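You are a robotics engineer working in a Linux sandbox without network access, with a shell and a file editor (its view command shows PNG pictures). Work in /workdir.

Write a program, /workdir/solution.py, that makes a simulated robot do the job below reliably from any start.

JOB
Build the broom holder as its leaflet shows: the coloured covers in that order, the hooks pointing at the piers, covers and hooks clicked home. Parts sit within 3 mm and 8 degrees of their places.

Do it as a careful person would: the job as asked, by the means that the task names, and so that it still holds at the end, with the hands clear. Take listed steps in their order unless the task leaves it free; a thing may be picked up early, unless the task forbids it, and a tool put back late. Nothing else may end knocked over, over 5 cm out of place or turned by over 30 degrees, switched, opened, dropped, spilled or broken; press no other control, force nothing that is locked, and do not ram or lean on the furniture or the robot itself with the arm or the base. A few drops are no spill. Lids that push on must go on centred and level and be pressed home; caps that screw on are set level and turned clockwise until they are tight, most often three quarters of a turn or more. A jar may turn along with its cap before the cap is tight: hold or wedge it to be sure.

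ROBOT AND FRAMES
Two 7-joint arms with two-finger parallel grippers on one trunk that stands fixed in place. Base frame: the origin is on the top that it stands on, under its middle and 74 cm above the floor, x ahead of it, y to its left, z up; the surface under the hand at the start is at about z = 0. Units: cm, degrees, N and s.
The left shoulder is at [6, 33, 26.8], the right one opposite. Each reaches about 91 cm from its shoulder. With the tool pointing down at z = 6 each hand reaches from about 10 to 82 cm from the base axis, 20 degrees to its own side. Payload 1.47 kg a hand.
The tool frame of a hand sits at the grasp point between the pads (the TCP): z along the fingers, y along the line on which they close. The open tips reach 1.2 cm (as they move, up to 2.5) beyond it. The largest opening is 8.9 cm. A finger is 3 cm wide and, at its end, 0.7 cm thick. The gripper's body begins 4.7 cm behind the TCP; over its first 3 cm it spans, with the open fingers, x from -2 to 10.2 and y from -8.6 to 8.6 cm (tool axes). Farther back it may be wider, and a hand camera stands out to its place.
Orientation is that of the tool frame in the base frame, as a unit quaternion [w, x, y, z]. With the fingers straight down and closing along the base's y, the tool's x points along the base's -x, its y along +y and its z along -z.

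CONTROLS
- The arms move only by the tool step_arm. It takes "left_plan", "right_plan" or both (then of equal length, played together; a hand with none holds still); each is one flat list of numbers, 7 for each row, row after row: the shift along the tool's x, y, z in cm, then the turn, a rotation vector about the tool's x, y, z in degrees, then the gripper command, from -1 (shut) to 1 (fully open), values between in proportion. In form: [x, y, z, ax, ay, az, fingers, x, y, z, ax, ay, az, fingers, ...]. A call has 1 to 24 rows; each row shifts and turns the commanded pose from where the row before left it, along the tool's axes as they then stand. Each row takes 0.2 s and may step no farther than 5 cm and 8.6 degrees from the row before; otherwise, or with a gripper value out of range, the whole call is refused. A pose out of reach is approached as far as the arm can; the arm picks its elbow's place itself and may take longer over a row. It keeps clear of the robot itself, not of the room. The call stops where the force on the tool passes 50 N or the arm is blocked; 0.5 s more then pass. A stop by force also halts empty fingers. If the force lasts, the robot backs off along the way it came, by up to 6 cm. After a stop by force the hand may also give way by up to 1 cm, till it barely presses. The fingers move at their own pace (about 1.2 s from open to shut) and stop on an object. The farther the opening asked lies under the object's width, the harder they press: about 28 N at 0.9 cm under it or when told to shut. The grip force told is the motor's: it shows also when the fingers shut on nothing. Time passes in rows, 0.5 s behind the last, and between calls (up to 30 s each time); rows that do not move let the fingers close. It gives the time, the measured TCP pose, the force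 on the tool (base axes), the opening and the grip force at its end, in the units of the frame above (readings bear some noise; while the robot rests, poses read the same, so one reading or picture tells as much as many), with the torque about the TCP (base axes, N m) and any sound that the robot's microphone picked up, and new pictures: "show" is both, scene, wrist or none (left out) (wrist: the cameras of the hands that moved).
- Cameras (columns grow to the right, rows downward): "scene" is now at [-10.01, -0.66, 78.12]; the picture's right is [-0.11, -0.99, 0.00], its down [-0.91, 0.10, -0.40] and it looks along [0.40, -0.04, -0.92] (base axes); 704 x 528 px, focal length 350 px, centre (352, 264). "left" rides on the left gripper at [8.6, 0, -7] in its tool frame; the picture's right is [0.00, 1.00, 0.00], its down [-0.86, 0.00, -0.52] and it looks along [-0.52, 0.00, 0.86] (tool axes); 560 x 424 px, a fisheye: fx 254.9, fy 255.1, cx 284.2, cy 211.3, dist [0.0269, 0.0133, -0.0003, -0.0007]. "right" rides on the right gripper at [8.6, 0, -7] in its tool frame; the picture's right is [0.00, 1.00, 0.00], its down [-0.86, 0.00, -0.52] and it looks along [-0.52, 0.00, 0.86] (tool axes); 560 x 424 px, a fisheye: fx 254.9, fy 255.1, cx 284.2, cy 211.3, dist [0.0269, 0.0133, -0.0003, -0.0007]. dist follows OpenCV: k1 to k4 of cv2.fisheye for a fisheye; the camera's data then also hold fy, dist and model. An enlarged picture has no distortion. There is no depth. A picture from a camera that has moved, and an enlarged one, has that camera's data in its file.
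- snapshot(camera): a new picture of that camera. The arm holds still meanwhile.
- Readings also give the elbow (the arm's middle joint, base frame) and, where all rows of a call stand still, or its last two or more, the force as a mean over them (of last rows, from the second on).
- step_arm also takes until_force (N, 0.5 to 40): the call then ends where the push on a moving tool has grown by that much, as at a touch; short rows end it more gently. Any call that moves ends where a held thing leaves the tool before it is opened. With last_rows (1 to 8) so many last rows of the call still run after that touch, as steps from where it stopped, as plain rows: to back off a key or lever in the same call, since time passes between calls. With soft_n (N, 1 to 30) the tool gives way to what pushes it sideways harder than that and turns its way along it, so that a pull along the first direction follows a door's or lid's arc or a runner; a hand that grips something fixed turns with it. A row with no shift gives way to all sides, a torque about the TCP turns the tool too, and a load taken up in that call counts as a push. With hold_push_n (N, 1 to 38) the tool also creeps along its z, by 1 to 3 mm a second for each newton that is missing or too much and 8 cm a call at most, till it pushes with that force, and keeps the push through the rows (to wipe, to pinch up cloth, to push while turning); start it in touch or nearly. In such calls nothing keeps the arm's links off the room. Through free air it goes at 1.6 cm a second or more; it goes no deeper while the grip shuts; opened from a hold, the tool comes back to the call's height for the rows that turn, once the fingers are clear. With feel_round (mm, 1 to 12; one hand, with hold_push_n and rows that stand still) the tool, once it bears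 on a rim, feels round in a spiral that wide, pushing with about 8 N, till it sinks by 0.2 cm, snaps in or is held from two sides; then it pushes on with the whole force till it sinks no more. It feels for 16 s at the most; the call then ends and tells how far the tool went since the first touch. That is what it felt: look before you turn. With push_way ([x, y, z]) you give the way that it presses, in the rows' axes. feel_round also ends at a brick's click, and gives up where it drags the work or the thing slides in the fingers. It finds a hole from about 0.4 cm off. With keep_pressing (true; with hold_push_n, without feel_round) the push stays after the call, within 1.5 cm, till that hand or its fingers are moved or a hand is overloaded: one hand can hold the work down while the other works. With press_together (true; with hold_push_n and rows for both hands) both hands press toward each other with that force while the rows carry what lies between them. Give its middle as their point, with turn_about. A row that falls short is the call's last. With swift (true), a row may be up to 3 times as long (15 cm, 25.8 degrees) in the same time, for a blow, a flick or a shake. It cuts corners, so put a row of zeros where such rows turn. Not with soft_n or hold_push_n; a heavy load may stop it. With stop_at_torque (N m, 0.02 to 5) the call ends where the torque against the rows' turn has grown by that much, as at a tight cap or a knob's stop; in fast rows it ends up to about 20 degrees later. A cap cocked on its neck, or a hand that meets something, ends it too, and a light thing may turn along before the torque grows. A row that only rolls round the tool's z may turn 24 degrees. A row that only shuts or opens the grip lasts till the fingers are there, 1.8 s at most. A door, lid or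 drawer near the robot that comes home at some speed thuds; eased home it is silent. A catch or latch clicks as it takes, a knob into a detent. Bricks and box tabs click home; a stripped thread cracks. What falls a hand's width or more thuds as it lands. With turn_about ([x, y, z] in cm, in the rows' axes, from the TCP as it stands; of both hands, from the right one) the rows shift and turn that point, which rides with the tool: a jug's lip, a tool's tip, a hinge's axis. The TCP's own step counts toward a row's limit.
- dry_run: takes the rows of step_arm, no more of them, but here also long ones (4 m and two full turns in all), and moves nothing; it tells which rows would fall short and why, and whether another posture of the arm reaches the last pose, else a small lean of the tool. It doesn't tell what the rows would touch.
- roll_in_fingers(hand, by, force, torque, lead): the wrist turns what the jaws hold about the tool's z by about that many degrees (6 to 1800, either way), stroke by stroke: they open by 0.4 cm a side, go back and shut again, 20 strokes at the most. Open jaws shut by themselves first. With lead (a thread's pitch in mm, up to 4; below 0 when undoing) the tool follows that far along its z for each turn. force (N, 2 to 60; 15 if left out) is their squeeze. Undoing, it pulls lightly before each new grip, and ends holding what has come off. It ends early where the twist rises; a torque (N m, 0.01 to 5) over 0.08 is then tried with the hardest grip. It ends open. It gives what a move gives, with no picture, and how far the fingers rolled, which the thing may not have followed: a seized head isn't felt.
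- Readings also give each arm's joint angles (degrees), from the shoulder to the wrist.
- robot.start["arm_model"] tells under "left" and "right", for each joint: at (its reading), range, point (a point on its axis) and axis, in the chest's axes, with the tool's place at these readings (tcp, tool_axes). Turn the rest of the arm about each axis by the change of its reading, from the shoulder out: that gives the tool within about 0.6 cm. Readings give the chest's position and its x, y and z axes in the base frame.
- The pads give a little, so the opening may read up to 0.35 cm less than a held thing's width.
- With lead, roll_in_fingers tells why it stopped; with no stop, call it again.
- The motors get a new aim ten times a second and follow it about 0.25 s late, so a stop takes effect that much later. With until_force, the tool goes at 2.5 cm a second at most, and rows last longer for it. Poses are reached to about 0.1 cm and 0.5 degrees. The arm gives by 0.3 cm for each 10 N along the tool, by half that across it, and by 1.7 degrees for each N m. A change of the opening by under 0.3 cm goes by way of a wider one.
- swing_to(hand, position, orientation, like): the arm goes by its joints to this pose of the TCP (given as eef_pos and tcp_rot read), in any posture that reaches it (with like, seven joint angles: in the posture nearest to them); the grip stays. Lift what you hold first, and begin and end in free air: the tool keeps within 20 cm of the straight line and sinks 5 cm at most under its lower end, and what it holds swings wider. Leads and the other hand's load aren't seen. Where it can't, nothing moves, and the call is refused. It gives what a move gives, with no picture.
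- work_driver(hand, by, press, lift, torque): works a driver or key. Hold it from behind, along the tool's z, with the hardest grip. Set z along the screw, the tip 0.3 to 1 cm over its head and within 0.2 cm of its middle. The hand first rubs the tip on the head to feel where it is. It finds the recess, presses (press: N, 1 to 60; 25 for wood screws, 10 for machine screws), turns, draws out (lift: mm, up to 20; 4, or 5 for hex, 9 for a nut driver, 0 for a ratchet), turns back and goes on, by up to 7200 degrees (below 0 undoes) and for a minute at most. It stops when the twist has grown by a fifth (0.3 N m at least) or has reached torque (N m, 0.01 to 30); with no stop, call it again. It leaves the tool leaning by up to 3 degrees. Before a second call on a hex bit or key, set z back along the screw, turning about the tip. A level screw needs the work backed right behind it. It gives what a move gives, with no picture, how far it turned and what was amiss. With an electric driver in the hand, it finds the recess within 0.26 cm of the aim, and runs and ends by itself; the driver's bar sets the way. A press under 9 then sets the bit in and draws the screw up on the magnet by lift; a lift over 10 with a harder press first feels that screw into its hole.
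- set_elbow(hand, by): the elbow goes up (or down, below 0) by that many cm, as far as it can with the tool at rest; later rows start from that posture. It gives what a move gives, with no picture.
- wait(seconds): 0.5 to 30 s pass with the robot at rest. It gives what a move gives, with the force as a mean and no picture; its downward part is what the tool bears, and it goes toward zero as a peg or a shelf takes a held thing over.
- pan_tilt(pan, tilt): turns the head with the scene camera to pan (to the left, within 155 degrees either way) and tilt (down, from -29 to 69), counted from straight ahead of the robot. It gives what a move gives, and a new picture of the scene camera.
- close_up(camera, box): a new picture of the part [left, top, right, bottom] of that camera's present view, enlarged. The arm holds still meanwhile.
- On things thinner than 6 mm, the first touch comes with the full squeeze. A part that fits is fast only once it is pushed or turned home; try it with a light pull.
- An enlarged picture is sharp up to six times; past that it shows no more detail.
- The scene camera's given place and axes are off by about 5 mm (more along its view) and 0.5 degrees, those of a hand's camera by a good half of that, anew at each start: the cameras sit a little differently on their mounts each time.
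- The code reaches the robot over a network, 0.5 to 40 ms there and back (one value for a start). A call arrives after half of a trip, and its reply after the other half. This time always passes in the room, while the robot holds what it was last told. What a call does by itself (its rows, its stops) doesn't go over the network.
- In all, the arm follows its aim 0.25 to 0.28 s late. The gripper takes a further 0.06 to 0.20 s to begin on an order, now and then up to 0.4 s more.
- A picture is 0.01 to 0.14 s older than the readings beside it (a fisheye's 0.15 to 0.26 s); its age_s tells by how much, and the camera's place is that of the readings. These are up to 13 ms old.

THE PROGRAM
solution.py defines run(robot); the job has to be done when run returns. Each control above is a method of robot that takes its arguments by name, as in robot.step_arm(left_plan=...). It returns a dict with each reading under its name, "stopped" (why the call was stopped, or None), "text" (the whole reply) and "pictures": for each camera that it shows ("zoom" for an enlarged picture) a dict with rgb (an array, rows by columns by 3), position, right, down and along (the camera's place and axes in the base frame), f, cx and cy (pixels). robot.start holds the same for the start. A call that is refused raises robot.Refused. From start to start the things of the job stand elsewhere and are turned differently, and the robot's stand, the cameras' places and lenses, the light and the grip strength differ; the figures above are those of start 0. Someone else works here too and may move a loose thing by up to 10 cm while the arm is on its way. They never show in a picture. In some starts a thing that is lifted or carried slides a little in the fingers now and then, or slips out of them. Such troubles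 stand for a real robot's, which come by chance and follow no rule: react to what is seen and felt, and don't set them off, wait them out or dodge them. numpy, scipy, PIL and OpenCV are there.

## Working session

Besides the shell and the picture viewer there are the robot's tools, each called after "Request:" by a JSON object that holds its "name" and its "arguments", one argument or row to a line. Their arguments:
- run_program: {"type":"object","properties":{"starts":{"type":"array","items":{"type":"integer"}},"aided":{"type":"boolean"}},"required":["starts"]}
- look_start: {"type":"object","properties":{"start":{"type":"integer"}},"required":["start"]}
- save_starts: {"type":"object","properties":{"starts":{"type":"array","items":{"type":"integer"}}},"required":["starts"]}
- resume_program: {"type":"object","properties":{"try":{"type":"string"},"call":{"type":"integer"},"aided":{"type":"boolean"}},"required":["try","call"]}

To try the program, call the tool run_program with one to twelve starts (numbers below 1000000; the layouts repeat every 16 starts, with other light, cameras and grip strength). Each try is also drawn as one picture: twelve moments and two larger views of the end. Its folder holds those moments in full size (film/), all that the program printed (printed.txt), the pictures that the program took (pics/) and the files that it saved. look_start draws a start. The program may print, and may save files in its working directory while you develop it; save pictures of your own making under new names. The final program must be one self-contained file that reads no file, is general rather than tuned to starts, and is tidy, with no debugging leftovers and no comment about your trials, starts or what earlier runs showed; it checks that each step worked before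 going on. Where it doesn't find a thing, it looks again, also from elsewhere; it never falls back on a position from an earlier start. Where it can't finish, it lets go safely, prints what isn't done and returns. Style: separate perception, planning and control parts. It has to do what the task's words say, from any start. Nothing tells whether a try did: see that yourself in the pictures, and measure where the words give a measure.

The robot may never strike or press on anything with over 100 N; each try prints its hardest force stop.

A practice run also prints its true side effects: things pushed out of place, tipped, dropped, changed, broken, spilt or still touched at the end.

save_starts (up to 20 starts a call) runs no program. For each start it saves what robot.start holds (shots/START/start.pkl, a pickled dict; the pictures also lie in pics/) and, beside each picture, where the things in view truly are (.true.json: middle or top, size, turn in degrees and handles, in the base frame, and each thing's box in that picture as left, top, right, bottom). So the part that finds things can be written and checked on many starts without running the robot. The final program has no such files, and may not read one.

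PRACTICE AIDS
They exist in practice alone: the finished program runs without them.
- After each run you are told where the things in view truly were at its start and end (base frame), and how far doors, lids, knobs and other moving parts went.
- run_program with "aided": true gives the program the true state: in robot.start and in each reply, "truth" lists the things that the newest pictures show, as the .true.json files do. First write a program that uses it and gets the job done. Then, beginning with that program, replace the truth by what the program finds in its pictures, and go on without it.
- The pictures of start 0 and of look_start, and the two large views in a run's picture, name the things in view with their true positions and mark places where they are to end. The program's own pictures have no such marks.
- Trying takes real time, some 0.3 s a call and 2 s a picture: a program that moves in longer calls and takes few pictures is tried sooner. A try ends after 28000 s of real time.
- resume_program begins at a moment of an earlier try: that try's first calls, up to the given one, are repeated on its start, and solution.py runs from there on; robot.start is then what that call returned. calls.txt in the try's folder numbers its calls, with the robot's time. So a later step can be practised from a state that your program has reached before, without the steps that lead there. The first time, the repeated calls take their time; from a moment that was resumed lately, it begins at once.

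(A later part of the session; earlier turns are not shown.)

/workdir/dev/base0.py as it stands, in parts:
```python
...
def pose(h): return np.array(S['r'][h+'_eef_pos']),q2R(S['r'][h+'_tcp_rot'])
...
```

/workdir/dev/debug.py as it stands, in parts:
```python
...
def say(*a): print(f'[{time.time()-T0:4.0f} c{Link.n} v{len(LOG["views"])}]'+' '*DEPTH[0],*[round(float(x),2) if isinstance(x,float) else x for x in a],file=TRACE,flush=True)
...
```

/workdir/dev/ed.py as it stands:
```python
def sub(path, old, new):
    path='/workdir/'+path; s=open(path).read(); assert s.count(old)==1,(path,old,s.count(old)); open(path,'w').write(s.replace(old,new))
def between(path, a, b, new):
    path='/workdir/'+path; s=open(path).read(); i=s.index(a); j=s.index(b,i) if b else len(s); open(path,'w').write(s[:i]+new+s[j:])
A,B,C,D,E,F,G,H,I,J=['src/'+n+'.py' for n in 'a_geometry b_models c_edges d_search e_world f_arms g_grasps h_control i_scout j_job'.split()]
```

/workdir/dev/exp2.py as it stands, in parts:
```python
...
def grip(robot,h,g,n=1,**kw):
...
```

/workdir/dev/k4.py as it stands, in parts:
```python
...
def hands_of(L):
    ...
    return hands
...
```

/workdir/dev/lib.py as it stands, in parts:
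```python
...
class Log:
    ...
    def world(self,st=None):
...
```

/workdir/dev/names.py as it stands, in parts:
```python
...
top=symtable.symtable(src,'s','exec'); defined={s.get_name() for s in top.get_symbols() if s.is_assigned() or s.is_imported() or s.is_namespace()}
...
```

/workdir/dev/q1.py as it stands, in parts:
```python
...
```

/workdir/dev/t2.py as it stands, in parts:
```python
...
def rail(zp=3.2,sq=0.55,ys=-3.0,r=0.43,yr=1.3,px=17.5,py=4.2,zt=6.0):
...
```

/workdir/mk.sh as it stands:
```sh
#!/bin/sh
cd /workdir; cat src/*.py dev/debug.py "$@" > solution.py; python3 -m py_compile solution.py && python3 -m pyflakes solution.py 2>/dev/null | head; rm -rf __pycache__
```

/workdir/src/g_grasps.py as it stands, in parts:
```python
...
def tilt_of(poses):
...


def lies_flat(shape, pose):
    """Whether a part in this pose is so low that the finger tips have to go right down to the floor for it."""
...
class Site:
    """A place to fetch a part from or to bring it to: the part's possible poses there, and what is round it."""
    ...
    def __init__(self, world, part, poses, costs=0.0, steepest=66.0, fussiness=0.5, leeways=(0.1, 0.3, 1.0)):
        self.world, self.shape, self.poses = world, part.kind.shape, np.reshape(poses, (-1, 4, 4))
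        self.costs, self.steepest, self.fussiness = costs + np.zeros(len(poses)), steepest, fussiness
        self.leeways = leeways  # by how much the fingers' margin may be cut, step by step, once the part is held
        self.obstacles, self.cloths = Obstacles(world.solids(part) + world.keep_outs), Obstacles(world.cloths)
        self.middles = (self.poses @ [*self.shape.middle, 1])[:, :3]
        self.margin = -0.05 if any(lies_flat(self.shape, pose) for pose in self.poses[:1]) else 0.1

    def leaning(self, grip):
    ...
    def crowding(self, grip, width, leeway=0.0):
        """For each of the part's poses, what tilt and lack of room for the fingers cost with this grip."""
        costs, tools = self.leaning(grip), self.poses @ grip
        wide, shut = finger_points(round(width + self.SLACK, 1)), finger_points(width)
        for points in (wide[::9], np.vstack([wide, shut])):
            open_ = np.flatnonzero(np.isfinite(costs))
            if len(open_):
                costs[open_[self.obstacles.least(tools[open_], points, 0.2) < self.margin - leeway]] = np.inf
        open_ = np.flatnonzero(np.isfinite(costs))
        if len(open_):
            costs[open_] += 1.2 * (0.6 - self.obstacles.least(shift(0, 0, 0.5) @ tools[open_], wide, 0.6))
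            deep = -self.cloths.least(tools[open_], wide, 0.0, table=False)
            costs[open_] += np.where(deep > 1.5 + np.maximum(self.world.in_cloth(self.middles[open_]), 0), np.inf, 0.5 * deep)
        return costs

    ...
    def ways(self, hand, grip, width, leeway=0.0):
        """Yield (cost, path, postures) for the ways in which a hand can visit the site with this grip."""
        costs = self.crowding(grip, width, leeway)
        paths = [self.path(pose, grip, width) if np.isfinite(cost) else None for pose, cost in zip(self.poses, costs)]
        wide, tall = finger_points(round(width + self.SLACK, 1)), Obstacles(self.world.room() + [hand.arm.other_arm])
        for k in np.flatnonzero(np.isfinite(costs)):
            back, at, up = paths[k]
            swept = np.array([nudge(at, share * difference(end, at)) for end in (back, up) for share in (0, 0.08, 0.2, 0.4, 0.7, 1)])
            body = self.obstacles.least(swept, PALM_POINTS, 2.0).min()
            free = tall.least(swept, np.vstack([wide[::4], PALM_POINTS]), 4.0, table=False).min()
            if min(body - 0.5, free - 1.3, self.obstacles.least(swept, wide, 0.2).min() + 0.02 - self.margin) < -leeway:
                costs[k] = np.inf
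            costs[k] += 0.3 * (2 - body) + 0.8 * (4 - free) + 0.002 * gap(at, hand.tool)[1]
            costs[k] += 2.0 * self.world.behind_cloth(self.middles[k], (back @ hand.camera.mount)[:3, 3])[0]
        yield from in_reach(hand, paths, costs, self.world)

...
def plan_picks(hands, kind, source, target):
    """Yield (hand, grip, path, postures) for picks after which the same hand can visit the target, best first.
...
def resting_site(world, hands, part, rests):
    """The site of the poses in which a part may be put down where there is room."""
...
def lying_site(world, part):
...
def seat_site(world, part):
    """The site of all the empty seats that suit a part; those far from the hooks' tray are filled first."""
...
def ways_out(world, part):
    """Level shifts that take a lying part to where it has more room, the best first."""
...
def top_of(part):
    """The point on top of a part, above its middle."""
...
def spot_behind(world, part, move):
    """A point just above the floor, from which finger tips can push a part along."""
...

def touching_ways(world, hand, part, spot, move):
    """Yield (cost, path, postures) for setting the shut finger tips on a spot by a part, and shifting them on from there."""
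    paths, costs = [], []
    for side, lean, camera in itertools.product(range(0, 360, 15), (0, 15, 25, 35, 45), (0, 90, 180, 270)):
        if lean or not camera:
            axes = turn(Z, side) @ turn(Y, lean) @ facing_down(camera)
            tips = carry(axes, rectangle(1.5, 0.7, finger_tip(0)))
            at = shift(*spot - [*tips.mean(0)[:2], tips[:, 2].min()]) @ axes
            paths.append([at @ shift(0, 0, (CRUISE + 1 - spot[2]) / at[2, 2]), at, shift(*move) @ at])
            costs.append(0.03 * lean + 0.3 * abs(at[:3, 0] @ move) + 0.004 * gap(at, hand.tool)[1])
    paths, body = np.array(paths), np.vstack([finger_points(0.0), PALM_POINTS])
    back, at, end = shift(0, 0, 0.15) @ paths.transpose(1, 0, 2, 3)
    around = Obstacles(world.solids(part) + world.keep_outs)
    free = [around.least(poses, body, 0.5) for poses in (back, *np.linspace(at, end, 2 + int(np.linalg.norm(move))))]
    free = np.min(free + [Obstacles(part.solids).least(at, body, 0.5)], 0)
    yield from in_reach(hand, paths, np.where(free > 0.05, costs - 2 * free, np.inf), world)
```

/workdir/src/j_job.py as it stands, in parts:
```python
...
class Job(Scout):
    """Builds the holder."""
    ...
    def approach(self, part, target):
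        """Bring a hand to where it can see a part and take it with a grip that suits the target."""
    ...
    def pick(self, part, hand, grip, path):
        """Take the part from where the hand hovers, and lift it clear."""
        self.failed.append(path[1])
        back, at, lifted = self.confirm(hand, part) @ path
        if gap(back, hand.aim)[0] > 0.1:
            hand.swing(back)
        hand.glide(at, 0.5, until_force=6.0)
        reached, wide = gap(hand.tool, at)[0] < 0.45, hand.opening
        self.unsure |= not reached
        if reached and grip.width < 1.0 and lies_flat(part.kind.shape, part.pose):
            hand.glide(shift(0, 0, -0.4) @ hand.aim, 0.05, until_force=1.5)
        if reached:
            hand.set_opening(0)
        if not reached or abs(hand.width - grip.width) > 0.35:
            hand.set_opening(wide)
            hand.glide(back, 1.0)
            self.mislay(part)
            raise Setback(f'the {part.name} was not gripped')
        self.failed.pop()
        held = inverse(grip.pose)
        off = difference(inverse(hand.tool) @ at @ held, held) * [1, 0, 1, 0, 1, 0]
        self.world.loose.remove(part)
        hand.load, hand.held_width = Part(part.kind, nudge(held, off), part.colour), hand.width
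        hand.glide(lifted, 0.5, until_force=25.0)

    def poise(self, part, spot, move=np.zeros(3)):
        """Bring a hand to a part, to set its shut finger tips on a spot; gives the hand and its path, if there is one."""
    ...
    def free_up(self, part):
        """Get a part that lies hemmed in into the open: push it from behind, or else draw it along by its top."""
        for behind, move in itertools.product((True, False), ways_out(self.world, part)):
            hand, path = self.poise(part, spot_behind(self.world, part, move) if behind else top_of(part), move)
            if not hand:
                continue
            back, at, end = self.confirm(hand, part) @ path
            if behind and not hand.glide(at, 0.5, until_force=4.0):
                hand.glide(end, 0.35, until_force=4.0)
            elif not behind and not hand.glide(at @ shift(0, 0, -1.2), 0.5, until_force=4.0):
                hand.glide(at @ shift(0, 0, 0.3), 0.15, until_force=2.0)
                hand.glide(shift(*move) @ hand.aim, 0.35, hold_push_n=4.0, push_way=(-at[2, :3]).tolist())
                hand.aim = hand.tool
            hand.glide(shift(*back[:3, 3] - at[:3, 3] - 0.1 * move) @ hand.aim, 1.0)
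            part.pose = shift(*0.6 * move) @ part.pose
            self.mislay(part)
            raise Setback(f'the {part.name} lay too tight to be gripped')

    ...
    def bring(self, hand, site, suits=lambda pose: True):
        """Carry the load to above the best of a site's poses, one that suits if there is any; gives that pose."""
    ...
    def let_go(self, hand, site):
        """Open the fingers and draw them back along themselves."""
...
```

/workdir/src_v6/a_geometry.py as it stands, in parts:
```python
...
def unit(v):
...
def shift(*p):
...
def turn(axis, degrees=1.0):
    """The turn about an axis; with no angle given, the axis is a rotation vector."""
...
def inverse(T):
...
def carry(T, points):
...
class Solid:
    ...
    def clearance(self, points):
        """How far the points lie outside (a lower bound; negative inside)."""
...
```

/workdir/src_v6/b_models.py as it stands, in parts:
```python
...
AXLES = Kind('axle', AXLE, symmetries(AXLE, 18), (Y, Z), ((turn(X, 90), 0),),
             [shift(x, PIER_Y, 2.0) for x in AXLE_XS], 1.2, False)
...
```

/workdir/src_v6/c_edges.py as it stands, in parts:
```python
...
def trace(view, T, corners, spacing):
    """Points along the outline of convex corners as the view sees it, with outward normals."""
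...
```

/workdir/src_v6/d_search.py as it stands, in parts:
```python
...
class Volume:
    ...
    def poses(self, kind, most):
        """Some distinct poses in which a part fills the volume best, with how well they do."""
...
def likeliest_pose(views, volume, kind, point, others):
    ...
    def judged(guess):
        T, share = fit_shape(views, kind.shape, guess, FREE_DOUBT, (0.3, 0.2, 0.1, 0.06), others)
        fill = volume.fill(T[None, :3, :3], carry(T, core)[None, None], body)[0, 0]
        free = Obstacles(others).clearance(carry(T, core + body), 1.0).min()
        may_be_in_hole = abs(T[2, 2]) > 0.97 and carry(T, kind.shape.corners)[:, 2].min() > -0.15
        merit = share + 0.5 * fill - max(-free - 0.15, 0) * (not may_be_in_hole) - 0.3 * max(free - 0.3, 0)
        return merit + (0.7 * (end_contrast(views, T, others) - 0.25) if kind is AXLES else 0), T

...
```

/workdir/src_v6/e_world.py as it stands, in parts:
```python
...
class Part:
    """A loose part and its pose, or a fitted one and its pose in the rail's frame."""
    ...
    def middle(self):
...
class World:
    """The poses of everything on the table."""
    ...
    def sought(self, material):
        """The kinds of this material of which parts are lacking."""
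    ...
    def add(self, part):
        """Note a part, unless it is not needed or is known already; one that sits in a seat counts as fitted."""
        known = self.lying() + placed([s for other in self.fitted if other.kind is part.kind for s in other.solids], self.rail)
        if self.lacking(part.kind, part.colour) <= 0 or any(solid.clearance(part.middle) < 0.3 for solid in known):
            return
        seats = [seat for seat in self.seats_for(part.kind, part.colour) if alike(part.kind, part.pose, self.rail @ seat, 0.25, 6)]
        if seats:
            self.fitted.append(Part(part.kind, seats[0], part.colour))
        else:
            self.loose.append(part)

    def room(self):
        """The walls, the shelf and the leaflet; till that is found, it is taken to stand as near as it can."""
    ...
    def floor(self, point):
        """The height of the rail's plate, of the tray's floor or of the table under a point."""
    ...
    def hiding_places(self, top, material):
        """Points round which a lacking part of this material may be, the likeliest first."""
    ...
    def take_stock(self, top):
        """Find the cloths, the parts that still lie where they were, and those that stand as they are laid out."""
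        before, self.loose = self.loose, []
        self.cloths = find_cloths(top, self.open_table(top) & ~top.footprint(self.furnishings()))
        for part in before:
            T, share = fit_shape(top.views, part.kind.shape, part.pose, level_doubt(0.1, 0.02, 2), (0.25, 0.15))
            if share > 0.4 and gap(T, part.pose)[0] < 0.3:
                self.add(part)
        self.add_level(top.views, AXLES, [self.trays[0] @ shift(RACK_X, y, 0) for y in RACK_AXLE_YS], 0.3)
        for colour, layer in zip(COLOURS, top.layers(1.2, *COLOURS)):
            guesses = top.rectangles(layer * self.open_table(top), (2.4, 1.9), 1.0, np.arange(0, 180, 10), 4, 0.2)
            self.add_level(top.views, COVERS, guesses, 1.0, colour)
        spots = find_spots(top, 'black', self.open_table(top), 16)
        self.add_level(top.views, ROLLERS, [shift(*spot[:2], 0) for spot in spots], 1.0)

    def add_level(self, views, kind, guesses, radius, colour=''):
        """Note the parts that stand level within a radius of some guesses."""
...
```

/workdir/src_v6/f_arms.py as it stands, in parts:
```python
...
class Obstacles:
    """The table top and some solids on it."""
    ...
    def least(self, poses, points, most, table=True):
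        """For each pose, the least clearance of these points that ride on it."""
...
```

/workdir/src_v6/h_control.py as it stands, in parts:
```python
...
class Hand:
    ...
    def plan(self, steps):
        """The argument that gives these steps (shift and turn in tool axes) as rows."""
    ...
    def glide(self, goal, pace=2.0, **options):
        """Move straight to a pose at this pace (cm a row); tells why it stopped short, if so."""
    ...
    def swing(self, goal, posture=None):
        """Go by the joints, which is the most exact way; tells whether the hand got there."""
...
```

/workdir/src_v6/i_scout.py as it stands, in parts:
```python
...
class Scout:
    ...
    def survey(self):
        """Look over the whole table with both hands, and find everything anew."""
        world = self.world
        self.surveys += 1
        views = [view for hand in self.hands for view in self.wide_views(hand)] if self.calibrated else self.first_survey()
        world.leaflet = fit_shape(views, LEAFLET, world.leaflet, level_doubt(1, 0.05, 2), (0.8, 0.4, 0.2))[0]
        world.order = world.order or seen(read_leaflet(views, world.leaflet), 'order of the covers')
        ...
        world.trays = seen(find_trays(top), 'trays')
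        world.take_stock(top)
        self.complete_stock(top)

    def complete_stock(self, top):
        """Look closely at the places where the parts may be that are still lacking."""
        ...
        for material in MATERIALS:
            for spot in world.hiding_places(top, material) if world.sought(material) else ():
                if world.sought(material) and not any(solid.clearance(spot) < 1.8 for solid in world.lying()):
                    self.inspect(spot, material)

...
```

```bash
cd /workdir; cat src/c_edges.py src/f_arms.py
```

```text
# --------------------------------------------------------------------------
# Perception 1: pictures, and fitting the edges of a known shape to them
# --------------------------------------------------------------------------

class Lens:
    """A pinhole or fisheye lens; points are in the camera's own frame."""

    def __init__(self, picture):
        self.f = np.array([picture['f'], picture.get('fy', picture['f'])])
        self.centre = np.array([picture['cx'], picture['cy']]) - 0.5
        self.bend = np.append(np.asarray(picture['dist'])[3::-1], 1.0) if picture.get('model') == 'fisheye' else None

    def project(self, points):
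        if self.bend is None:
            return self.f * points[..., :2] / np.maximum(points[..., 2:], 1e-3) + self.centre
        aside = np.linalg.norm(points[..., :2], axis=-1, keepdims=True) + 1e-9
        angle = np.minimum(np.arctan2(aside, points[..., 2:]), 1.6)
        return self.f * angle * np.polyval(self.bend, angle ** 2) * points[..., :2] / aside + self.centre

    def rays(self, pixels):
        flat = (pixels - self.centre) / self.f
        if self.bend is not None:
            angle = radius = np.linalg.norm(flat, axis=-1, keepdims=True) + 1e-9
            for _ in range(6):
                angle = radius / np.polyval(self.bend, angle ** 2)
            flat = flat * np.tan(np.minimum(angle, 1.5)) / radius
        return np.concatenate([flat, np.ones_like(flat[..., :1])], -1)


class HandCamera:
    """What is known of a hand's camera: its pose on the tool, and the hue that it sees on the table."""

    def __init__(self, picture, tool):
        along = unit(np.array(picture['along']))
        down = unit(np.cross(along, picture['right']))
        self.mount = self.given = inverse(tool) @ frame(np.cross(down, along), down, along, picture['position'])
        self.lens, self.size = Lens(picture), np.array(picture['rgb'].shape[1::-1])
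        self.table_hue = np.zeros(2)


class View:
    """A hand camera's picture, with the tool pose that it was taken from and the solids that screen it."""

    def __init__(self, picture, tool, source, screens=()):
        self.image = cv2.GaussianBlur(picture['rgb'].astype(np.float32), (0, 0), 0.8)
        self.lens = Lens(picture)
        self.size = np.array(self.image.shape[1::-1])
        self.tool, self.source, self.screens = tool, source, list(screens)
        self.veil = np.zeros(self.image.shape[:2], np.float32)  # the pixels behind which anything may be

    @property
    def camera(self):
        return self.tool @ self.source.mount

    def project(self, points):
        return self.lens.project(carry(inverse(self.camera), points))

    def rays(self, pixels):
        """Directions (base axes) through the pixels, each one cm long along the camera's axis."""
        return self.lens.rays(pixels) @ self.camera[:3, :3].T

    def scale(self, point):
        """Pixels per cm at this point."""
        local = carry(inverse(self.camera), point)
        return self.lens.f[0] / max(local[2] if self.lens.bend is None else np.linalg.norm(local), 1.0)

    def inside(self, pixels, margin=0.0):
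        framed = ((pixels >= margin) & (pixels <= self.size - 1 - margin)).all(-1)
        if self.lens.bend is None:
            return framed
        return framed & (np.linalg.norm((pixels - self.lens.centre) / self.lens.f, axis=-1) < 1.08)

    def hidden(self, solids, pixels, depth=np.inf):
        origin, rays = self.camera[:3, 3], self.rays(pixels)
        hit = np.zeros(len(pixels), bool)
        for solid in solids:
            hit |= solid.meets(origin, rays, depth)
        return hit


def lookup(image, pixels):
    """Bilinear samples of an image at an array of pixels with two leading axes."""
    return cv2.remap(image, pixels.astype(np.float32), None, cv2.INTER_LINEAR, borderMode=cv2.BORDER_REPLICATE)


def trace(view, T, corners, spacing):
    """Points along the outline of convex corners as the view sees it, with outward normals."""
    flat = view.project(carry(T, corners))
    a = cv2.convexHull(flat.astype(np.float32), returnPoints=False)[:, 0]
    b = np.roll(a, -1)
    length = np.linalg.norm(flat[b] - flat[a], axis=1) + 1e-9
    end = np.cumsum(length)
    count = int(np.clip(end[-1] / spacing, 8, 160))
    s = (np.arange(count) + 0.5) * end[-1] / count
    k = np.searchsorted(end, s)
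    points = corners[b[k]] + ((end[k] - s) / length[k])[:, None] * (corners[a[k]] - corners[b[k]])
    along = (flat[b[k]] - flat[a[k]]) / length[k, None]
    return points, np.column_stack([along[:, 1], -along[:, 0]])


def expected_edges(view, shape, T, others=(), spacing=5.0):
    """The shape's edges that the view should show: points (shape frame), normals and contrasts."""
    own, camera = placed(shape.solids, T), view.camera
    front = list(others) + view.screens
    found = [(np.zeros((0, 3)), np.zeros((0, 2)), np.zeros(0))]
    outlines = [] if shape.contrast is None else [(s.corners, None, shape.contrast) for s in shape.solids]
    for corners, facing, contrast in outlines + shape.marks:
        if facing is not None and unit(camera[:3, 3] - carry(T, corners.mean(0))) @ T[:3, :3] @ facing < 0.25:
            continue
        points, normals = trace(view, T, corners, spacing)
        found.append((points, normals, np.full(len(points), contrast + (10 if facing is None else 0))))
    points, normals, contrast = (np.concatenate(column) for column in zip(*found))
    rim = contrast > 5
    world = carry(T, points)
    pixels, depth = view.project(world), carry(inverse(camera), world)[:, 2]
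    keep = view.inside(pixels, 4) & (depth > 1)
    keep &= ~view.hidden(own, pixels + 2.5 * normals * rim[:, None], np.where(rim, np.inf, depth - 0.25))
    keep &= ~view.hidden(front, pixels + 2.5 * normals, depth - 0.25)
    keep &= ndimage.map_coordinates(view.veil, (pixels - 4 * normals).T[::-1], order=0) < 0.5
    return points[keep], normals[keep], (contrast - 10 * rim)[keep]


def edge_strength(view, pixels, normals, contrast):
    """How sharply the colour changes across edges, for rows of pixels with one column for each edge.

    A contrast of 1 asks for a darker inside, -1 for a lighter one, 0 for any change.
    """
    inner, outer = (lookup(view.image, pixels + side * normals) for side in (-1.2, 1.2))
    change = (outer - inner) / np.sqrt(0.5 * (outer + inner).mean(-1, keepdims=True) + 10) / 8
    light = change.mean(-1)
    hue = np.linalg.norm(change - light[..., None], axis=-1)
    signed = light * contrast
    return np.where(contrast == 0, np.abs(light), np.maximum(signed, -0.3 * signed)) + hue


class Sighting:
    """The edges that one view shows within some reach (cm) of where a shape's edges are expected."""

    FAINT = 0.035

    def __init__(self, view, shape, T, reach, others=()):
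        self.view = view
        self.points, self.normals, contrast = expected_edges(view, shape, T, others)
        self.scale = view.scale(T[:3, 3])
        self.target = view.project(carry(T, self.points))
        self.strength = np.zeros(len(self.points))
        if not len(self.points):
            return
        span = int(np.clip(reach * self.scale, 3, 60))
        steps = np.arange(-span - 1.0, span + 2)
        s = edge_strength(view, self.target + steps[:, None, None] * self.normals, self.normals, contrast).T
        left, middle, right = s[:, :-2], s[:, 1:-1], s[:, 2:]
        merit = np.sqrt(middle) * ((middle >= left) & (middle >= right)) * (1 - 0.5 * (steps[1:-1] / span) ** 2)
        best = np.arange(len(s)), merit.argmax(1)
        fine = 0.5 * (right[best] - left[best]) / np.maximum(2 * middle[best] - left[best] - right[best], 1e-6)
        self.target = self.target + (steps[1:-1][best[1]] + np.clip(fine, -0.5, 0.5))[:, None] * self.normals
        self.strength = np.where(merit[best] > 0, middle[best], 0)

    def errors(self, T):
        """Edge errors (cm), their weights, the points and the errors' slopes by the points."""
        world = carry(T, self.points)
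        probes = world + 0.01 * np.vstack([np.zeros(3), np.eye(3)])[:, None]
        error = ((self.view.project(probes) - self.target) * self.normals).sum(-1) / self.scale
        weight = np.clip(self.strength / self.FAINT - 0.7, 0, 2) / 2
        return error[0], weight, world, (error[1:] - error[0]).T / 0.01

    def agreement(self, T):
        """For each expected edge point, how well (0 to 1) the picture bears it out."""
        error, weight, _, _ = self.errors(T)
        return np.minimum(2 * weight, 1) * np.exp(-0.5 * (error / (0.025 + 0.6 / self.scale)) ** 2)


def level_doubt(sideways, upward, yaw):
    return [sideways, sideways, upward, 0.02, 0.02, yaw]


def pose_slopes(world, slope, origin):
    return np.hstack([slope, np.radians(np.cross(world - origin, slope))])


def fit_shape(views, shape, T, doubt, reaches=(0.4, 0.2, 0.1, 0.06), others=()):
    """The pose near T whose edges best match the views, and the share of its edges that were seen.

    doubt gives how far T may be off, along and about the base axes, or a full 6 x 6 stiffness.
    """
    stiffness = np.diag(1 / np.square(doubt)) if np.ndim(doubt) == 1 else doubt
    guess = T
    for reach in reaches:
        sightings = [Sighting(view, shape, T, reach, others) for view in views]
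        for _ in range(4):
            H, g = stiffness.copy(), stiffness @ difference(T, guess)
            for sighting in sightings:
                error, weight, world, slope = sighting.errors(T)
                J = pose_slopes(world, slope, T[:3, 3])
                weight = weight / (1 + (error / (0.3 * reach)) ** 2) ** 2 / (0.05 + 0.5 * reach) ** 2
                H += J.T @ (weight[:, None] * J)
                g += J.T @ (weight * error)
            T = nudge(T, -np.linalg.solve(H, g))
    seen = np.concatenate([sighting.agreement(T) for sighting in sightings])
    return T, seen.sum() / max(len(seen), 25)


def edges_shown(views, shape, T, offsets, play, others=(), spacing=8.0):
    """For each view: the strengths of the shape's edges with T shifted by each offset, give or take a play, and their normals."""
    for view in views:
        points, normals, contrast = expected_edges(view, shape, T, others, spacing)
        if len(points):
            pixels, aside = view.project(carry(T, points) + offsets[:, None]), play * view.scale(T[:3, 3])
            strengths = [edge_strength(view, pixels + side * normals, normals, contrast) for side in (-aside, 0, aside)]
            yield np.max(strengths, 0), normals


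def grid(radius, count):
    return np.mgrid[-radius:radius:count * 1j, -radius:radius:count * 1j, :1].reshape(3, -1).T


def slid(views, shape, T, radius, others=()):
    """T shifted sideways, within a radius, to where the views show most of the shape's edges."""
    offsets = grid(radius, 21)
    score = -1e-3 * np.linalg.norm(offsets, axis=1)
    for strength, _ in edges_shown(views, shape, T, offsets, 0.03 * radius, others):
        score += np.minimum(strength, 0.2).sum(1)
    return shift(*offsets[score.argmax()]) @ T


def calibrate(views, shapes, poses, starts=None):
    """Fit the pose of the views' camera on its hand together with the poses of shapes that stand on the table.

    starts gives, for each view, where that view alone shows the shapes.  Gives their poses and the share of edges seen.
    """
    source, count = views[0].source, len(shapes)
    stiffness = np.diag(1 / np.square([0.3] * 3 + [0.4] * 3 + level_doubt(5, 0.001, 10) * count))
    priors = [source.given] + [shift(0, 0, -T[2, 3]) @ T for T in poses]
    for stage, reach in enumerate((0.4, 0.25, 0.12, 0.06, 0.06)):
        rough = starts and not stage
        sightings = [(k, Sighting(view, shapes[k], starts[n][k] if rough else poses[k], reach))
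                     for n, view in enumerate(views) for k in range(count)]
        for tolerance in (2.0, 1.0, 0.5, 0.25, 0.12) if rough else (0.3 * reach,) * 4:
            H = stiffness.copy()
            g = stiffness @ np.concatenate([difference(T, prior) for T, prior in zip([source.mount, *poses], priors)])
            for k, sighting in sightings:
                error, weight, world, slope = sighting.errors(poses[k])
                axes, eye = sighting.view.tool[:3, :3], sighting.view.camera[:3, 3]
                J = np.zeros((len(error), count + 1, 6))
                J[:, 0] = (-pose_slopes(world, slope, eye).reshape(-1, 3) @ axes).reshape(-1, 6)
                J[:, k + 1] = pose_slopes(world, slope, poses[k][:3, 3])
                J = J.reshape(len(error), len(H))
                weight = weight / (1 + (error / tolerance) ** 2) ** 2 / (0.05 + 0.5 * reach) ** 2
                H += J.T @ (weight[:, None] * J)
                g += J.T @ (weight * error)
            steps = -np.linalg.solve(H, g).reshape(-1, 6)
            source.mount, *poses = (nudge(T, step) for T, step in zip([source.mount, *poses], steps))
    return poses, np.concatenate([sighting.agreement(poses[k]) for k, sighting in sightings]).mean()


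# --------------------------------------------------------------------------
# Planning 1: arm postures and collision-free routes
# --------------------------------------------------------------------------

class Obstacles:
    """The table top and some solids on it."""

    def __init__(self, solids):
        self.solids = list(solids)
        self.boxes = [(solid.corners.min(0), solid.corners.max(0)) for solid in self.solids]

    def clearance(self, points, most, table=True):
        """The free distance round each point, told up to the given most."""
        flat = points.reshape(-1, 3)
        free = np.minimum(flat[:, 2], most) if table else np.full(len(flat), float(most))
        lowest, highest = flat.min(0) - most, flat.max(0) + most
        for solid, (low, high) in zip(self.solids, self.boxes):
            if (low < highest).all() and (high > lowest).all():
                near = np.flatnonzero(((flat > low - most) & (flat < high + most)).all(1))
                if len(near):
                    free[near] = np.minimum(free[near], solid.clearance(flat[near]))
        return free.reshape(points.shape[:-1])

    def least(self, poses, points, most, table=True):
        """For each pose, the least clearance of these points that ride on it."""
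        world = points @ poses[:, :3, :3].transpose(0, 2, 1) + poses[:, None, :3, 3]
        return self.clearance(world, most, table).min(1)


class Arm:
    """Kinematics of one arm, worked for many postures at once."""

    LEVER = 25.0
    WRIST_RADIUS = 4.6

    def __init__(self, start, name):
        model, chest = start['arm_model'][name], frame(*start['chest axes'], start['chest position'])
        self.rest, self.limits = np.array(model['at']), np.array(model['range'])
        self.points = carry(chest, model['point'])
        self.axes = unit(np.array(model['axis']) @ chest[:3, :3].T)
        self.tool = chest @ frame(*model['tool_axes'], model['tcp'])
        self.foot = self.points[0] * [1, 1, 0]
        x, y, _ = self.foot
        self.column = [drum(6.5, 0, 1.4, x, y, corners=16), drum(4.9, 0, 32, x, y, corners=16)]
        self.keep_out = drum(6.9, 3.3, 32, x + 1.7, y)  # from here the robot itself holds its hands back
        self.other_arm = Solid(np.vstack([ring(10, 18, x, -y, 12), ring(10, 62, x - 2, -0.82 * y, 12)]))  # as it is parked
        self.seeds = np.array([[swivel, -20, -swivel, 120, twist, bend, roll] for roll in (-120, 0, 120)
                               for swivel, twist, bend in ((0, 0, 75), (35, 70, 75), (-35, -70, 75), (0, 150, -40))], float)

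    def forward(self, postures):
        """Each joint's point and axis, and the tool's pose."""
        n = len(postures)
        R, t = np.tile(np.eye(3), (n, 1, 1)), np.zeros((n, 3))
        points, axes = np.empty((n, 7, 3)), np.empty((n, 7, 3))
        angles = np.radians(postures - self.rest)[:, :, None, None]
        for i, (point, axis) in enumerate(zip(self.points, self.axes)):
            points[:, i], axes[:, i] = R @ point + t, R @ axis
            K = np.cross(np.eye(3), axis)
            R = R @ (np.eye(3) + np.sin(angles[:, i]) * K + (1 - np.cos(angles[:, i])) * (K @ K))
            t = points[:, i] - R @ point
        moved = np.tile(np.eye(4), (n, 1, 1))
        moved[:, :3, :3], moved[:, :3, 3] = R, t
        return points, axes, moved @ self.tool

    def solve(self, poses, postures, steps=14, tidy=0.0):
        """Postures near the given ones that reach the poses, and whether they do.

        With tidy, the spare freedom is used to straighten the elbow and to leave the joints' ends.
        """
        q = np.array(postures, float)
        low, high = self.limits[:, 0] + 3, self.limits[:, 1] - 3
        for step in range(steps):
            points, axes, tools = self.forward(q)
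            spin = poses[..., :3, :3] @ tools[:, :3, :3].transpose(0, 2, 1)
            sine = 0.5 * (spin - spin.transpose(0, 2, 1))[:, [2, 0, 1], [1, 2, 0]]
            angle = np.arctan2(np.linalg.norm(sine, axis=1), 0.5 * (np.trace(spin, axis1=1, axis2=2) - 1))
            error = np.hstack([poses[..., :3, 3] - tools[:, :3, 3], self.LEVER * angle[:, None] * unit(sine + 1e-12)])
            J = np.concatenate([np.cross(axes, tools[:, None, :3, 3] - points), self.LEVER * axes], 2)
            back = J @ np.linalg.inv(J.transpose(0, 2, 1) @ J + 1.5 * np.eye(6))
            change = np.degrees(back @ error[..., None])
            if tidy and step < steps - 6:
                wish = -tidy * q * [0, 0, 1, 0, 0.3, 0, 0] + np.clip(q, low + 18, high - 18) - q
                change += wish[..., None] - back @ (J.transpose(0, 2, 1) @ wish[..., None])
            change = change[..., 0]
            q = np.clip(q + change / np.maximum(1, np.abs(change).max(1, keepdims=True) / 30), low, high)
        return q, np.linalg.norm(error, axis=1) < 0.08

    def link_centres(self, postures):
        """Centres of spheres that cover the elbow, the forearm and the wrist, and the tool's pose."""
        points, axes, tools = self.forward(postures)
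        elbow, wrist = points[:, 3], points[:, 4]
        forearm = axes[:, 4] * np.sign(((elbow - wrist) * axes[:, 4]).sum(1))[:, None]
        behind = [tools[:, :3, 3] - back * tools[:, :3, 2] for back in (17.0, 21.0, 25.0)]
        centres = [elbow] + [wrist + t * forearm for t in (32, 24, 16, 8, 0)] + behind
        return np.stack(centres, 1), tools

    def link_clearance(self, postures, obstacles, most=4.0):
        centres, _ = self.link_centres(postures)
        return obstacles.clearance(centres, most + self.WRIST_RADIUS).min(1) - self.WRIST_RADIUS

    def strain(self, postures):
        """How awkward each posture is."""
        slack = np.minimum(postures - self.limits[:, 0], self.limits[:, 1] - postures)
        near_end = (np.maximum(0, 1 - slack / 18) ** 2).sum(1)
        stretched = np.maximum(0, 1 - (postures[:, 3] - self.limits[3, 0]) / 40)
        return np.abs(postures) @ [0.002, 0, 0.01, 0, 0.004, 0, 0.001] + 2 * near_end + stretched + 0.6 * (postures[:, 5] < 0)

    def reach(self, paths, now, obstacles):
        """For each list of tool poses: the best postures that follow it (or None), and their cost."""
        paths = np.array(paths)
        seeds = np.tile(np.vstack([now, self.seeds]), (len(paths), 1, 1))
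        wrists = paths[:, 0, :3, 3] - 25 * paths[:, 0, :3, 2] - self.foot
        seeds[:, 1:, 0] += np.sign(self.axes[0, 2]) * heading(wrists.T)[:, None]
        owner = np.repeat(np.arange(len(paths)), seeds.shape[1])
        q, good = self.solve(paths[owner, 0], seeds.reshape(-1, 7), steps=30, tidy=0.3)
        owner, postures = owner[good], q[good][:, None]
        for k in range(1, paths.shape[1]):
            if len(owner):
                q, good = self.solve(paths[owner, k], postures[:, -1], steps=10)
                good &= np.abs(q - postures[:, -1]).max(1) < 45
                owner, postures = owner[good], np.concatenate([postures, q[:, None]], 1)[good]
        best, costs = [None] * len(paths), np.full(len(paths), np.inf)
        if len(owner):
            flat = postures.reshape(-1, 7)
            free = self.link_clearance(flat, obstacles).reshape(len(owner), -1).min(1)
            cost = self.strain(flat).reshape(len(owner), -1).max(1) + 0.5 * (4 - free)
            cost += 0.002 * np.abs(postures[:, -1] - now).max(1) + np.where(free < 2.0, np.inf, 0)
            for k in np.argsort(-cost):
                if np.isfinite(cost[k]):
                    best[owner[k]], costs[owner[k]] = postures[k], cost[k]
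        return best, costs

    def clearance(self, postures, obstacles, riders, most=4.0):
        """The least clearance of the links and of the points that ride on the tool."""
        tools = self.forward(postures)[2]
        return np.minimum(self.link_clearance(postures, obstacles, most), obstacles.least(tools, riders, most))

    def clear_between(self, a, b, obstacles, riders):
        """Whether the joints may go straight from a to b: with 1.5 cm to spare, or nearly as much as at the ends."""
        share = np.linspace(0, 1, int(np.abs(b - a).max() / 3) + 6)[:, None]
        postures = a + share * (b - a)
        free = self.clearance(postures, obstacles, riders)
        tcp = self.forward(postures)[2][:, :3, 3]
        need = [free[end] - 0.3 + 0.15 * np.linalg.norm(tcp - tcp[end], axis=1) for end in (0, -1)]
        return (free >= np.minimum(1.5, np.minimum(*need))).all()

    def above(self, posture):
        """Postures like this one with the tool drawn up into free air."""
        tool = self.forward(posture[None])[2][0]
        outward = (tool[:3, 3] - self.foot) * [1, 1, 0]
        radius = np.linalg.norm(outward)
        moves = [unit(outward) * (np.clip(radius, 26, far) - radius) + Z * max(height - tool[2, 3], 3)
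                 for height, far in ((19, 58), (27, 42))]
        q, good = self.solve(np.array([shift(*move) @ tool for move in moves]), [posture] * len(moves))
        return list(q[good])

    @staticmethod
    def hub(swivel, roll):
        """A posture with the hand drawn in, high above the table."""
        return np.array([swivel, -27, 0, 134, 0, 73, roll], float)

    def routes(self, a, b, obstacles, riders):
        """Lists of postures that lead from a to b clear of the obstacles, the simplest first."""
        known = {}

        def clear(p, q):
            key = (p.tobytes(), q.tobytes())
            if key not in known:
                known[key] = self.clear_between(p, q, obstacles, riders)
            return known[key]

        if clear(a, b):
            yield [b]
        ups, downs = ([[]] + [[q] for q in self.above(end)] for end in (a, b))
        hubs = [[]] + [[self.hub(swivel, (a[6] + b[6]) / 2)] for swivel in ((a[0] + b[0]) / 2, 0, -45)]
        for hub, up, down in itertools.product(hubs, ups, downs):
            way = [a] + up + hub + down + [b]
            if len(way) > 2 and all(clear(p, q) for p, q in zip(way, way[1:])):
                yield way[1:]

    def legs(self, a, b):
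        """The way from a to b, cut into legs on which the tool keeps near a straight line."""
        tcp = self.forward(np.array([a, (a + b) / 2, b]))[2][:, :3, 3]
        bow = tcp[1] - (tcp[0] + tcp[2]) / 2
        if np.linalg.norm(bow) < 12 and tcp[1, 2] > min(tcp[0, 2], tcp[2, 2]) - 3:
            return [b]
        return self.legs(a, (a + b) / 2) + self.legs((a + b) / 2, b)
```

```bash
cd /workdir; python3 - <<'E'
import re,glob,collections
D=collections.defaultdict(list)
for f in glob.glob('runs/0[23]*/trace.txt'):
    last=None
    for l in open(f):
        m=re.search(r' pick#\d+ (?:\w+ )?(\w+)@.*grip\(w([\d.]+)',l)
        if m: last=(m[1],float(m[2]))
        m=re.search(r'sight_load#.* w([\d.]+) ',l)
        if m and last: D[last].append(round(float(m[1])-last[1],1)); last=None
for k in sorted(D): print(k,dict(collections.Counter(D[k])))
E
```

```text
('axle', 0.8) {0.0: 106}
('axle', 4.9) {0.0: 8}
('cover', 3.8) {0.0: 77}
('cover', 4.8) {0.0: 22}
('hook', 0.8) {0.0: 15}
('hook', 1.1) {0.1: 148, 0.2: 1}
('hook', 1.6) {0.0: 5}
('hook', 1.9) {0.0: 11}
('hook', 4.5) {0.0: 2}
('roller', 3.4) {-0.2: 54, -0.1: 48}
```

```bash
cd /workdir; cat > /tmp/e.py <<'E'
exec(open('/workdir/dev/ed.py').read())
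sub(J,"abs(hand.width - grip.width) > 0.35:","abs(hand.width - grip.width) > min(0.35, 0.3 * grip.width):")
sub(D,'''        free = Obstacles(others).clearance(carry(T, core + body), 1.0).min()
        may_be_in_hole = abs(T[2, 2]) > 0.97 and carry(T, kind.shape.corners)[:, 2].min() > -0.15
        merit = share + 0.5 * fill - max(-free - 0.15, 0) * (not may_be_in_hole) - 0.3 * max(free - 0.3, 0)
''','''        free, deep = (Obstacles(others).clearance(carry(T, points), 1.0).min() for points in (core + body, core))
        may_be_in_hole = abs(T[2, 2]) > 0.97 and carry(T, kind.shape.corners)[:, 2].min() > -0.15
        overlap = 0 if may_be_in_hole else max(-free - 0.15, 0.5 - 4 * deep, 0)
        merit = share + 0.5 * fill - overlap - 0.3 * max(free - 0.3, 0)
''')
sub(E,'''        else:
            self.loose.append(part)
''','''        else:
            sunk = max(self.floor(part.middle) + 0.4 - part.middle[2], 0)  # its shadow can make a part seem lower
            self.loose.append(Part(part.kind, shift(0, 0, sunk) @ part.pose, part.colour))
''')
sub(E,'''        """Find the cloths, the parts that still lie where they were, and those that stand as they are laid out."""
        before, self.loose = self.loose, []
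''','''        """Find the cloths, the parts that still lie where they were, and those that stand as they are laid out.

        Gives the parts that are no longer seen where they were.
        """
        before, self.loose, missed = self.loose, [], []
''')
sub(E,'''                self.add(part)
        self.add_level(top.views, AXLES''','''                self.add(part)
            else:
                missed.append(part)
        self.add_level(top.views, AXLES''')
sub(E,'''for spot in spots], 1.0)
''','''for spot in spots], 1.0)
        return missed
''')
sub(I,'''        world.take_stock(top)
        self.complete_stock(top)

    def complete_stock(self, top):''','''        self.complete_stock(top, world.take_stock(top))

    def complete_stock(self, top, missed):''')
sub(I,'''            for spot in world.hiding_places(top, material) if world.sought(material) else ():
''','''            last_places = [part.middle for part in missed if part.material == material]
            for spot in last_places + world.hiding_places(top, material) if world.sought(material) else ():
''')
sub(G,'''def touching_ways(''','''def ways_to_free(world, part):
    """Yield (behind, spot, move): pushes from behind a part, then pulls by its top, which roll an axle a short way."""
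    moves = ways_out(world, part)
    for move in moves:
        yield True, spot_behind(world, part, move), move
    for move in moves:
        if part.kind is not AXLES:
            yield False, top_of(part), move
        elif abs(unit(move) @ part.pose[:3, 2]) < 0.3:
            yield False, top_of(part), 1.8 * unit(move)


def touching_ways(''')
sub(J,'''        for behind, move in itertools.product((True, False), ways_out(self.world, part)):
            hand, path = self.poise(part, spot_behind(self.world, part, move) if behind else top_of(part), move)
''','''        for behind, spot, move in ways_to_free(self.world, part):
            hand, path = self.poise(part, spot, move)
''')
E
python3 /tmp/e.py; python3 dev/names.py
cat > dev/k6.py <<'E'
exec(open('/workdir/dev/k4.py').read().split("if __name__=='__main__':\n  for run in ('024")[0])
L=Log('036_start252'); hands=hands_of(L)
w=L.world(L.events[6]['before']); w.loose=[p for p in w.loose if p.kind is not AXLES]
tray=w.trays[0]; print(tray)
def lying(x,y,yaw): return tray@shift(x,y,0.8)@turn(Z,yaw)@turn(Y,90)@shift(0,0,-2.45)
cases=dict(side=lying(0,-9.26,0),side_by_rack=lying(-5.5,-9.26,0),slot=lying(-9.5,-9.26,0),slot2=lying(-9.5,-8.1,0),rack=lying(-8.0,0,90),behind=lying(-13.26,0,90),behind2=lying(-11.0,0,90),far=lying(13.26,-3,90),corner=lying(10.5,-9.26,0),gap7=lying(0,-8.56,0),gap12=lying(0,-8.06,0))
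for name,T in cases.items():
    part=Part(AXLES,T); w.loose.append(part); t=time.time(); out=[]
    for tag,site in (('seat',lambda:seat_site(w,part)),('rest',lambda:resting_site(w,hands,part,part.kind.rests[:1]))):
        for h,g,path,q in itertools.islice(plan_picks(hands[::-1],part.kind,lying_site(w,part),site()),1):
            out.append(f'{tag} w{g.width} c{g.cost:.2f} tilt{tilt_of(path[1]):.0f} y.z{path[1][2,1]:.2f}')
    t1=time.time()-t; t=time.time()
    for behind,spot,move in ways_to_free(w,part):
        way=next(touching_ways(w,hands[1],part,spot,move),None)
        if way: out.append(f'free behind={behind} move{move@tray[:3,:3]} tilt{tilt_of(way[1][1]):.0f} z{way[1][1][:3,2]@tray[:3,:3]} x{way[1][1][:3,0]@tray[:3,:3]}'); break
    print(name,out,'%.0f %.0f'%(t1,time.time()-t),flush=True); w.loose.pop()
E
timeout 570 python3 dev/k6.py
```

```text
undefined set()
unused {'run', 'PIER_Y', 'SOCKET_Y'}
unused methods []
longest line 133 lines 2360
[[ 0.998 -0.067  0.    36.095]
 [ 0.067  0.998  0.    34.842]
 [-0.    -0.     1.    -0.001]
 [ 0.     0.     0.     1.   ]]
side ['seat w0.8 c1.94 tilt30 y.z0.00', 'rest w4.9 c1.80 tilt10 y.z-0.00', 'free behind=True move[7.849 1.547 0.   ] tilt45 z[-0.047 -0.706 -0.707] x[-0.048 -0.706  0.707]'] 12 16
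side_by_rack ['seat w0.8 c1.91 tilt45 y.z-0.00', 'free behind=True move[7.849 1.547 0.   ] tilt45 z[-0.047 -0.706 -0.707] x[-0.048 -0.706  0.707]'] 8 8
slot ['seat w0.8 c1.91 tilt45 y.z-0.00', 'rest w4.9 c1.80 tilt10 y.z-0.00'] 12 2
slot2 ['seat w0.8 c5.08 tilt45 y.z-0.00', 'rest w4.9 c1.80 tilt10 y.z-0.00'] 15 1
rack ['rest w4.9 c1.80 tilt5 y.z0.00', 'free behind=False move[ 1.796 -0.121  0.   ] tilt25 z[-0.415 -0.082 -0.906] x[ 0.889  0.175 -0.423]'] 11 14
behind ['seat w0.8 c1.91 tilt45 y.z-0.00', 'rest w4.9 c2.01 tilt0 y.z0.00', 'free behind=True move[ 1.063 -5.396 -0.   ] tilt45 z[-0.705  0.048 -0.707] x[-0.706  0.048  0.707]'] 11 5
behind2 ['rest w4.9 c2.20 tilt5 y.z0.00'] 10 5
far ['seat w0.8 c1.91 tilt45 y.z0.00', 'rest w4.9 c1.81 tilt5 y.z0.00', 'free behind=False move[-1.796  0.121 -0.   ] tilt15 z[ 0.258 -0.017 -0.966] x[ 0.964 -0.065  0.259]'] 8 15
corner ['seat w0.8 c1.63 tilt30 y.z0.00', 'free behind=False move[-0.348  1.766  0.   ] tilt15 z[-0.195 -0.17  -0.966] x[ 0.727  0.636 -0.259]'] 4 11
gap7 ['seat w0.8 c1.59 tilt30 y.z0.00', 'rest w4.9 c1.80 tilt10 y.z-0.00', 'free behind=True move[-3.785  1.293 -0.   ] tilt35 z[-0.185 -0.543 -0.819] x[ 0.265  0.775 -0.574]'] 7 13
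gap12 ['seat w0.8 c1.59 tilt30 y.z0.00', 'rest w4.9 c1.80 tilt10 y.z-0.00', 'free behind=True move[0.168 2.494 0.   ] tilt45 z[-0.694 -0.137 -0.707] x[-0.694 -0.137  0.707]'] 8 3
```

```bash
cd /workdir; cat > /tmp/e.py <<'E'
exec(open('/workdir/dev/ed.py').read())
sub(G,'''        self.margin = -0.05 if any(lies_flat(self.shape, pose) for pose in self.poses[:1]) else 0.1
''','''        self.graze = shift(0, 0, 0.15 * any(lies_flat(self.shape, pose) for pose in self.poses[:1]))
''')
sub(G,"self.obstacles.least(tools[open_], points, 0.2) < self.margin - leeway]]","self.obstacles.least(self.graze @ tools[open_], points, 0.2) < 0.1 - leeway]]")
sub(G,"self.obstacles.least(swept, wide, 0.2).min() + 0.02 - self.margin) < -leeway","self.obstacles.least(self.graze @ swept, wide, 0.2).min() - 0.08) < -leeway")
E
python3 /tmp/e.py; timeout 570 python3 dev/k6.py
```

```text
[[ 0.998 -0.067  0.    36.095]
 [ 0.067  0.998  0.    34.842]
 [-0.    -0.     1.    -0.001]
 [ 0.     0.     0.     1.   ]]
side ['rest w4.9 c2.24 tilt10 y.z-0.00', 'free behind=True move[7.849 1.547 0.   ] tilt45 z[-0.047 -0.706 -0.707] x[-0.048 -0.706  0.707]'] 7 19
side_by_rack ['rest w4.9 c4.08 tilt60 y.z0.00', 'free behind=True move[7.849 1.547 0.   ] tilt45 z[-0.047 -0.706 -0.707] x[-0.048 -0.706  0.707]'] 6 9
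slot ['rest w4.9 c2.24 tilt25 y.z-0.00'] 7 2
slot2 ['rest w4.9 c1.80 tilt10 y.z-0.00'] 16 2
rack ['rest w4.9 c2.24 tilt5 y.z0.00', 'free behind=False move[ 1.796 -0.121  0.   ] tilt25 z[-0.415 -0.082 -0.906] x[ 0.889  0.175 -0.423]'] 10 17
behind ['free behind=True move[ 1.063 -5.396 -0.   ] tilt45 z[-0.705  0.048 -0.707] x[-0.706  0.048  0.707]'] 6 6
behind2 ['rest w4.9 c3.26 tilt15 y.z0.00'] 4 6
far ['rest w4.9 c2.39 tilt5 y.z0.00', 'free behind=False move[-1.796  0.121 -0.   ] tilt15 z[ 0.258 -0.017 -0.966] x[ 0.964 -0.065  0.259]'] 8 15
corner ['free behind=False move[-0.348  1.766  0.   ] tilt15 z[-0.195 -0.17  -0.966] x[ 0.727  0.636 -0.259]'] 3 12
gap7 ['rest w4.9 c1.80 tilt10 y.z-0.00', 'free behind=True move[-3.785  1.293 -0.   ] tilt35 z[-0.185 -0.543 -0.819] x[ 0.265  0.775 -0.574]'] 5 13
gap12 ['rest w4.9 c1.80 tilt10 y.z-0.00', 'free behind=True move[0.168 2.494 0.   ] tilt45 z[-0.694 -0.137 -0.707] x[-0.694 -0.137  0.707]'] 7 4
```

```bash
cd /workdir; cat > dev/exp16.py <<'E'
# fault injection: lay axles against rims and rack, stop when all axles are in
LIMIT[:]=[1300,1500]
DONE=Counter()
MATERIALS={'steel':MATERIALS['steel'],**{k:v for k,v in MATERIALS.items() if k!='steel'}}
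_sought=World.sought
World.sought=lambda self,m: _sought(self,m) if m=='steel' else []
_fetch=Job.fetch
def fetch(self,kind):
    w=self.world
    if kind is not AXLES: raise KeyboardInterrupt('axles done')
    if not DONE['laid']:
        DONE['laid']=1; tray=w.trays[0]; laid=[]
        odd=w.rail[0,3]>30
        cases=[(0,-9.2,0),(-9.5,9.0,0),(-7.9,-2,90)] if odd else [(1,9.2,0),(-13.2,0,90),(-9.5,-9.0,0)]
        for x,y,yaw in cases:
            part=min((p for p in w.loose if p.kind is AXLES),key=lambda p:np.linalg.norm(p.middle-carry(tray,(x,y,0))))
            T=tray@shift(x,y,3.0)@turn(Z,yaw)@turn(Y,90)@shift(0,0,-2.45)
            site=Site(w,part,T@AXLES.symmetries); plan=self.approach(part,site)
            if not plan: say('INJECT no plan',x,y); continue
            self.pick(part,*plan); hand=plan[0]; pose=self.bring(hand,site); goal=pose@inverse(hand.load.pose)
            hand.swing(goal); hand.glide(shift(0,0,-1.6)@goal,0.2,until_force=2.0); self.let_go(hand,site)
            laid.append(Part(AXLES,shift(0,0,-2.2)@pose)); say('INJECT laid',laid[-1].middle)
        self.mislaid+=laid
        return
    return _fetch(self,kind)
Job.fetch=fetch
E
./mk.sh dev/exp16.py
```

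```text
(no output)
```

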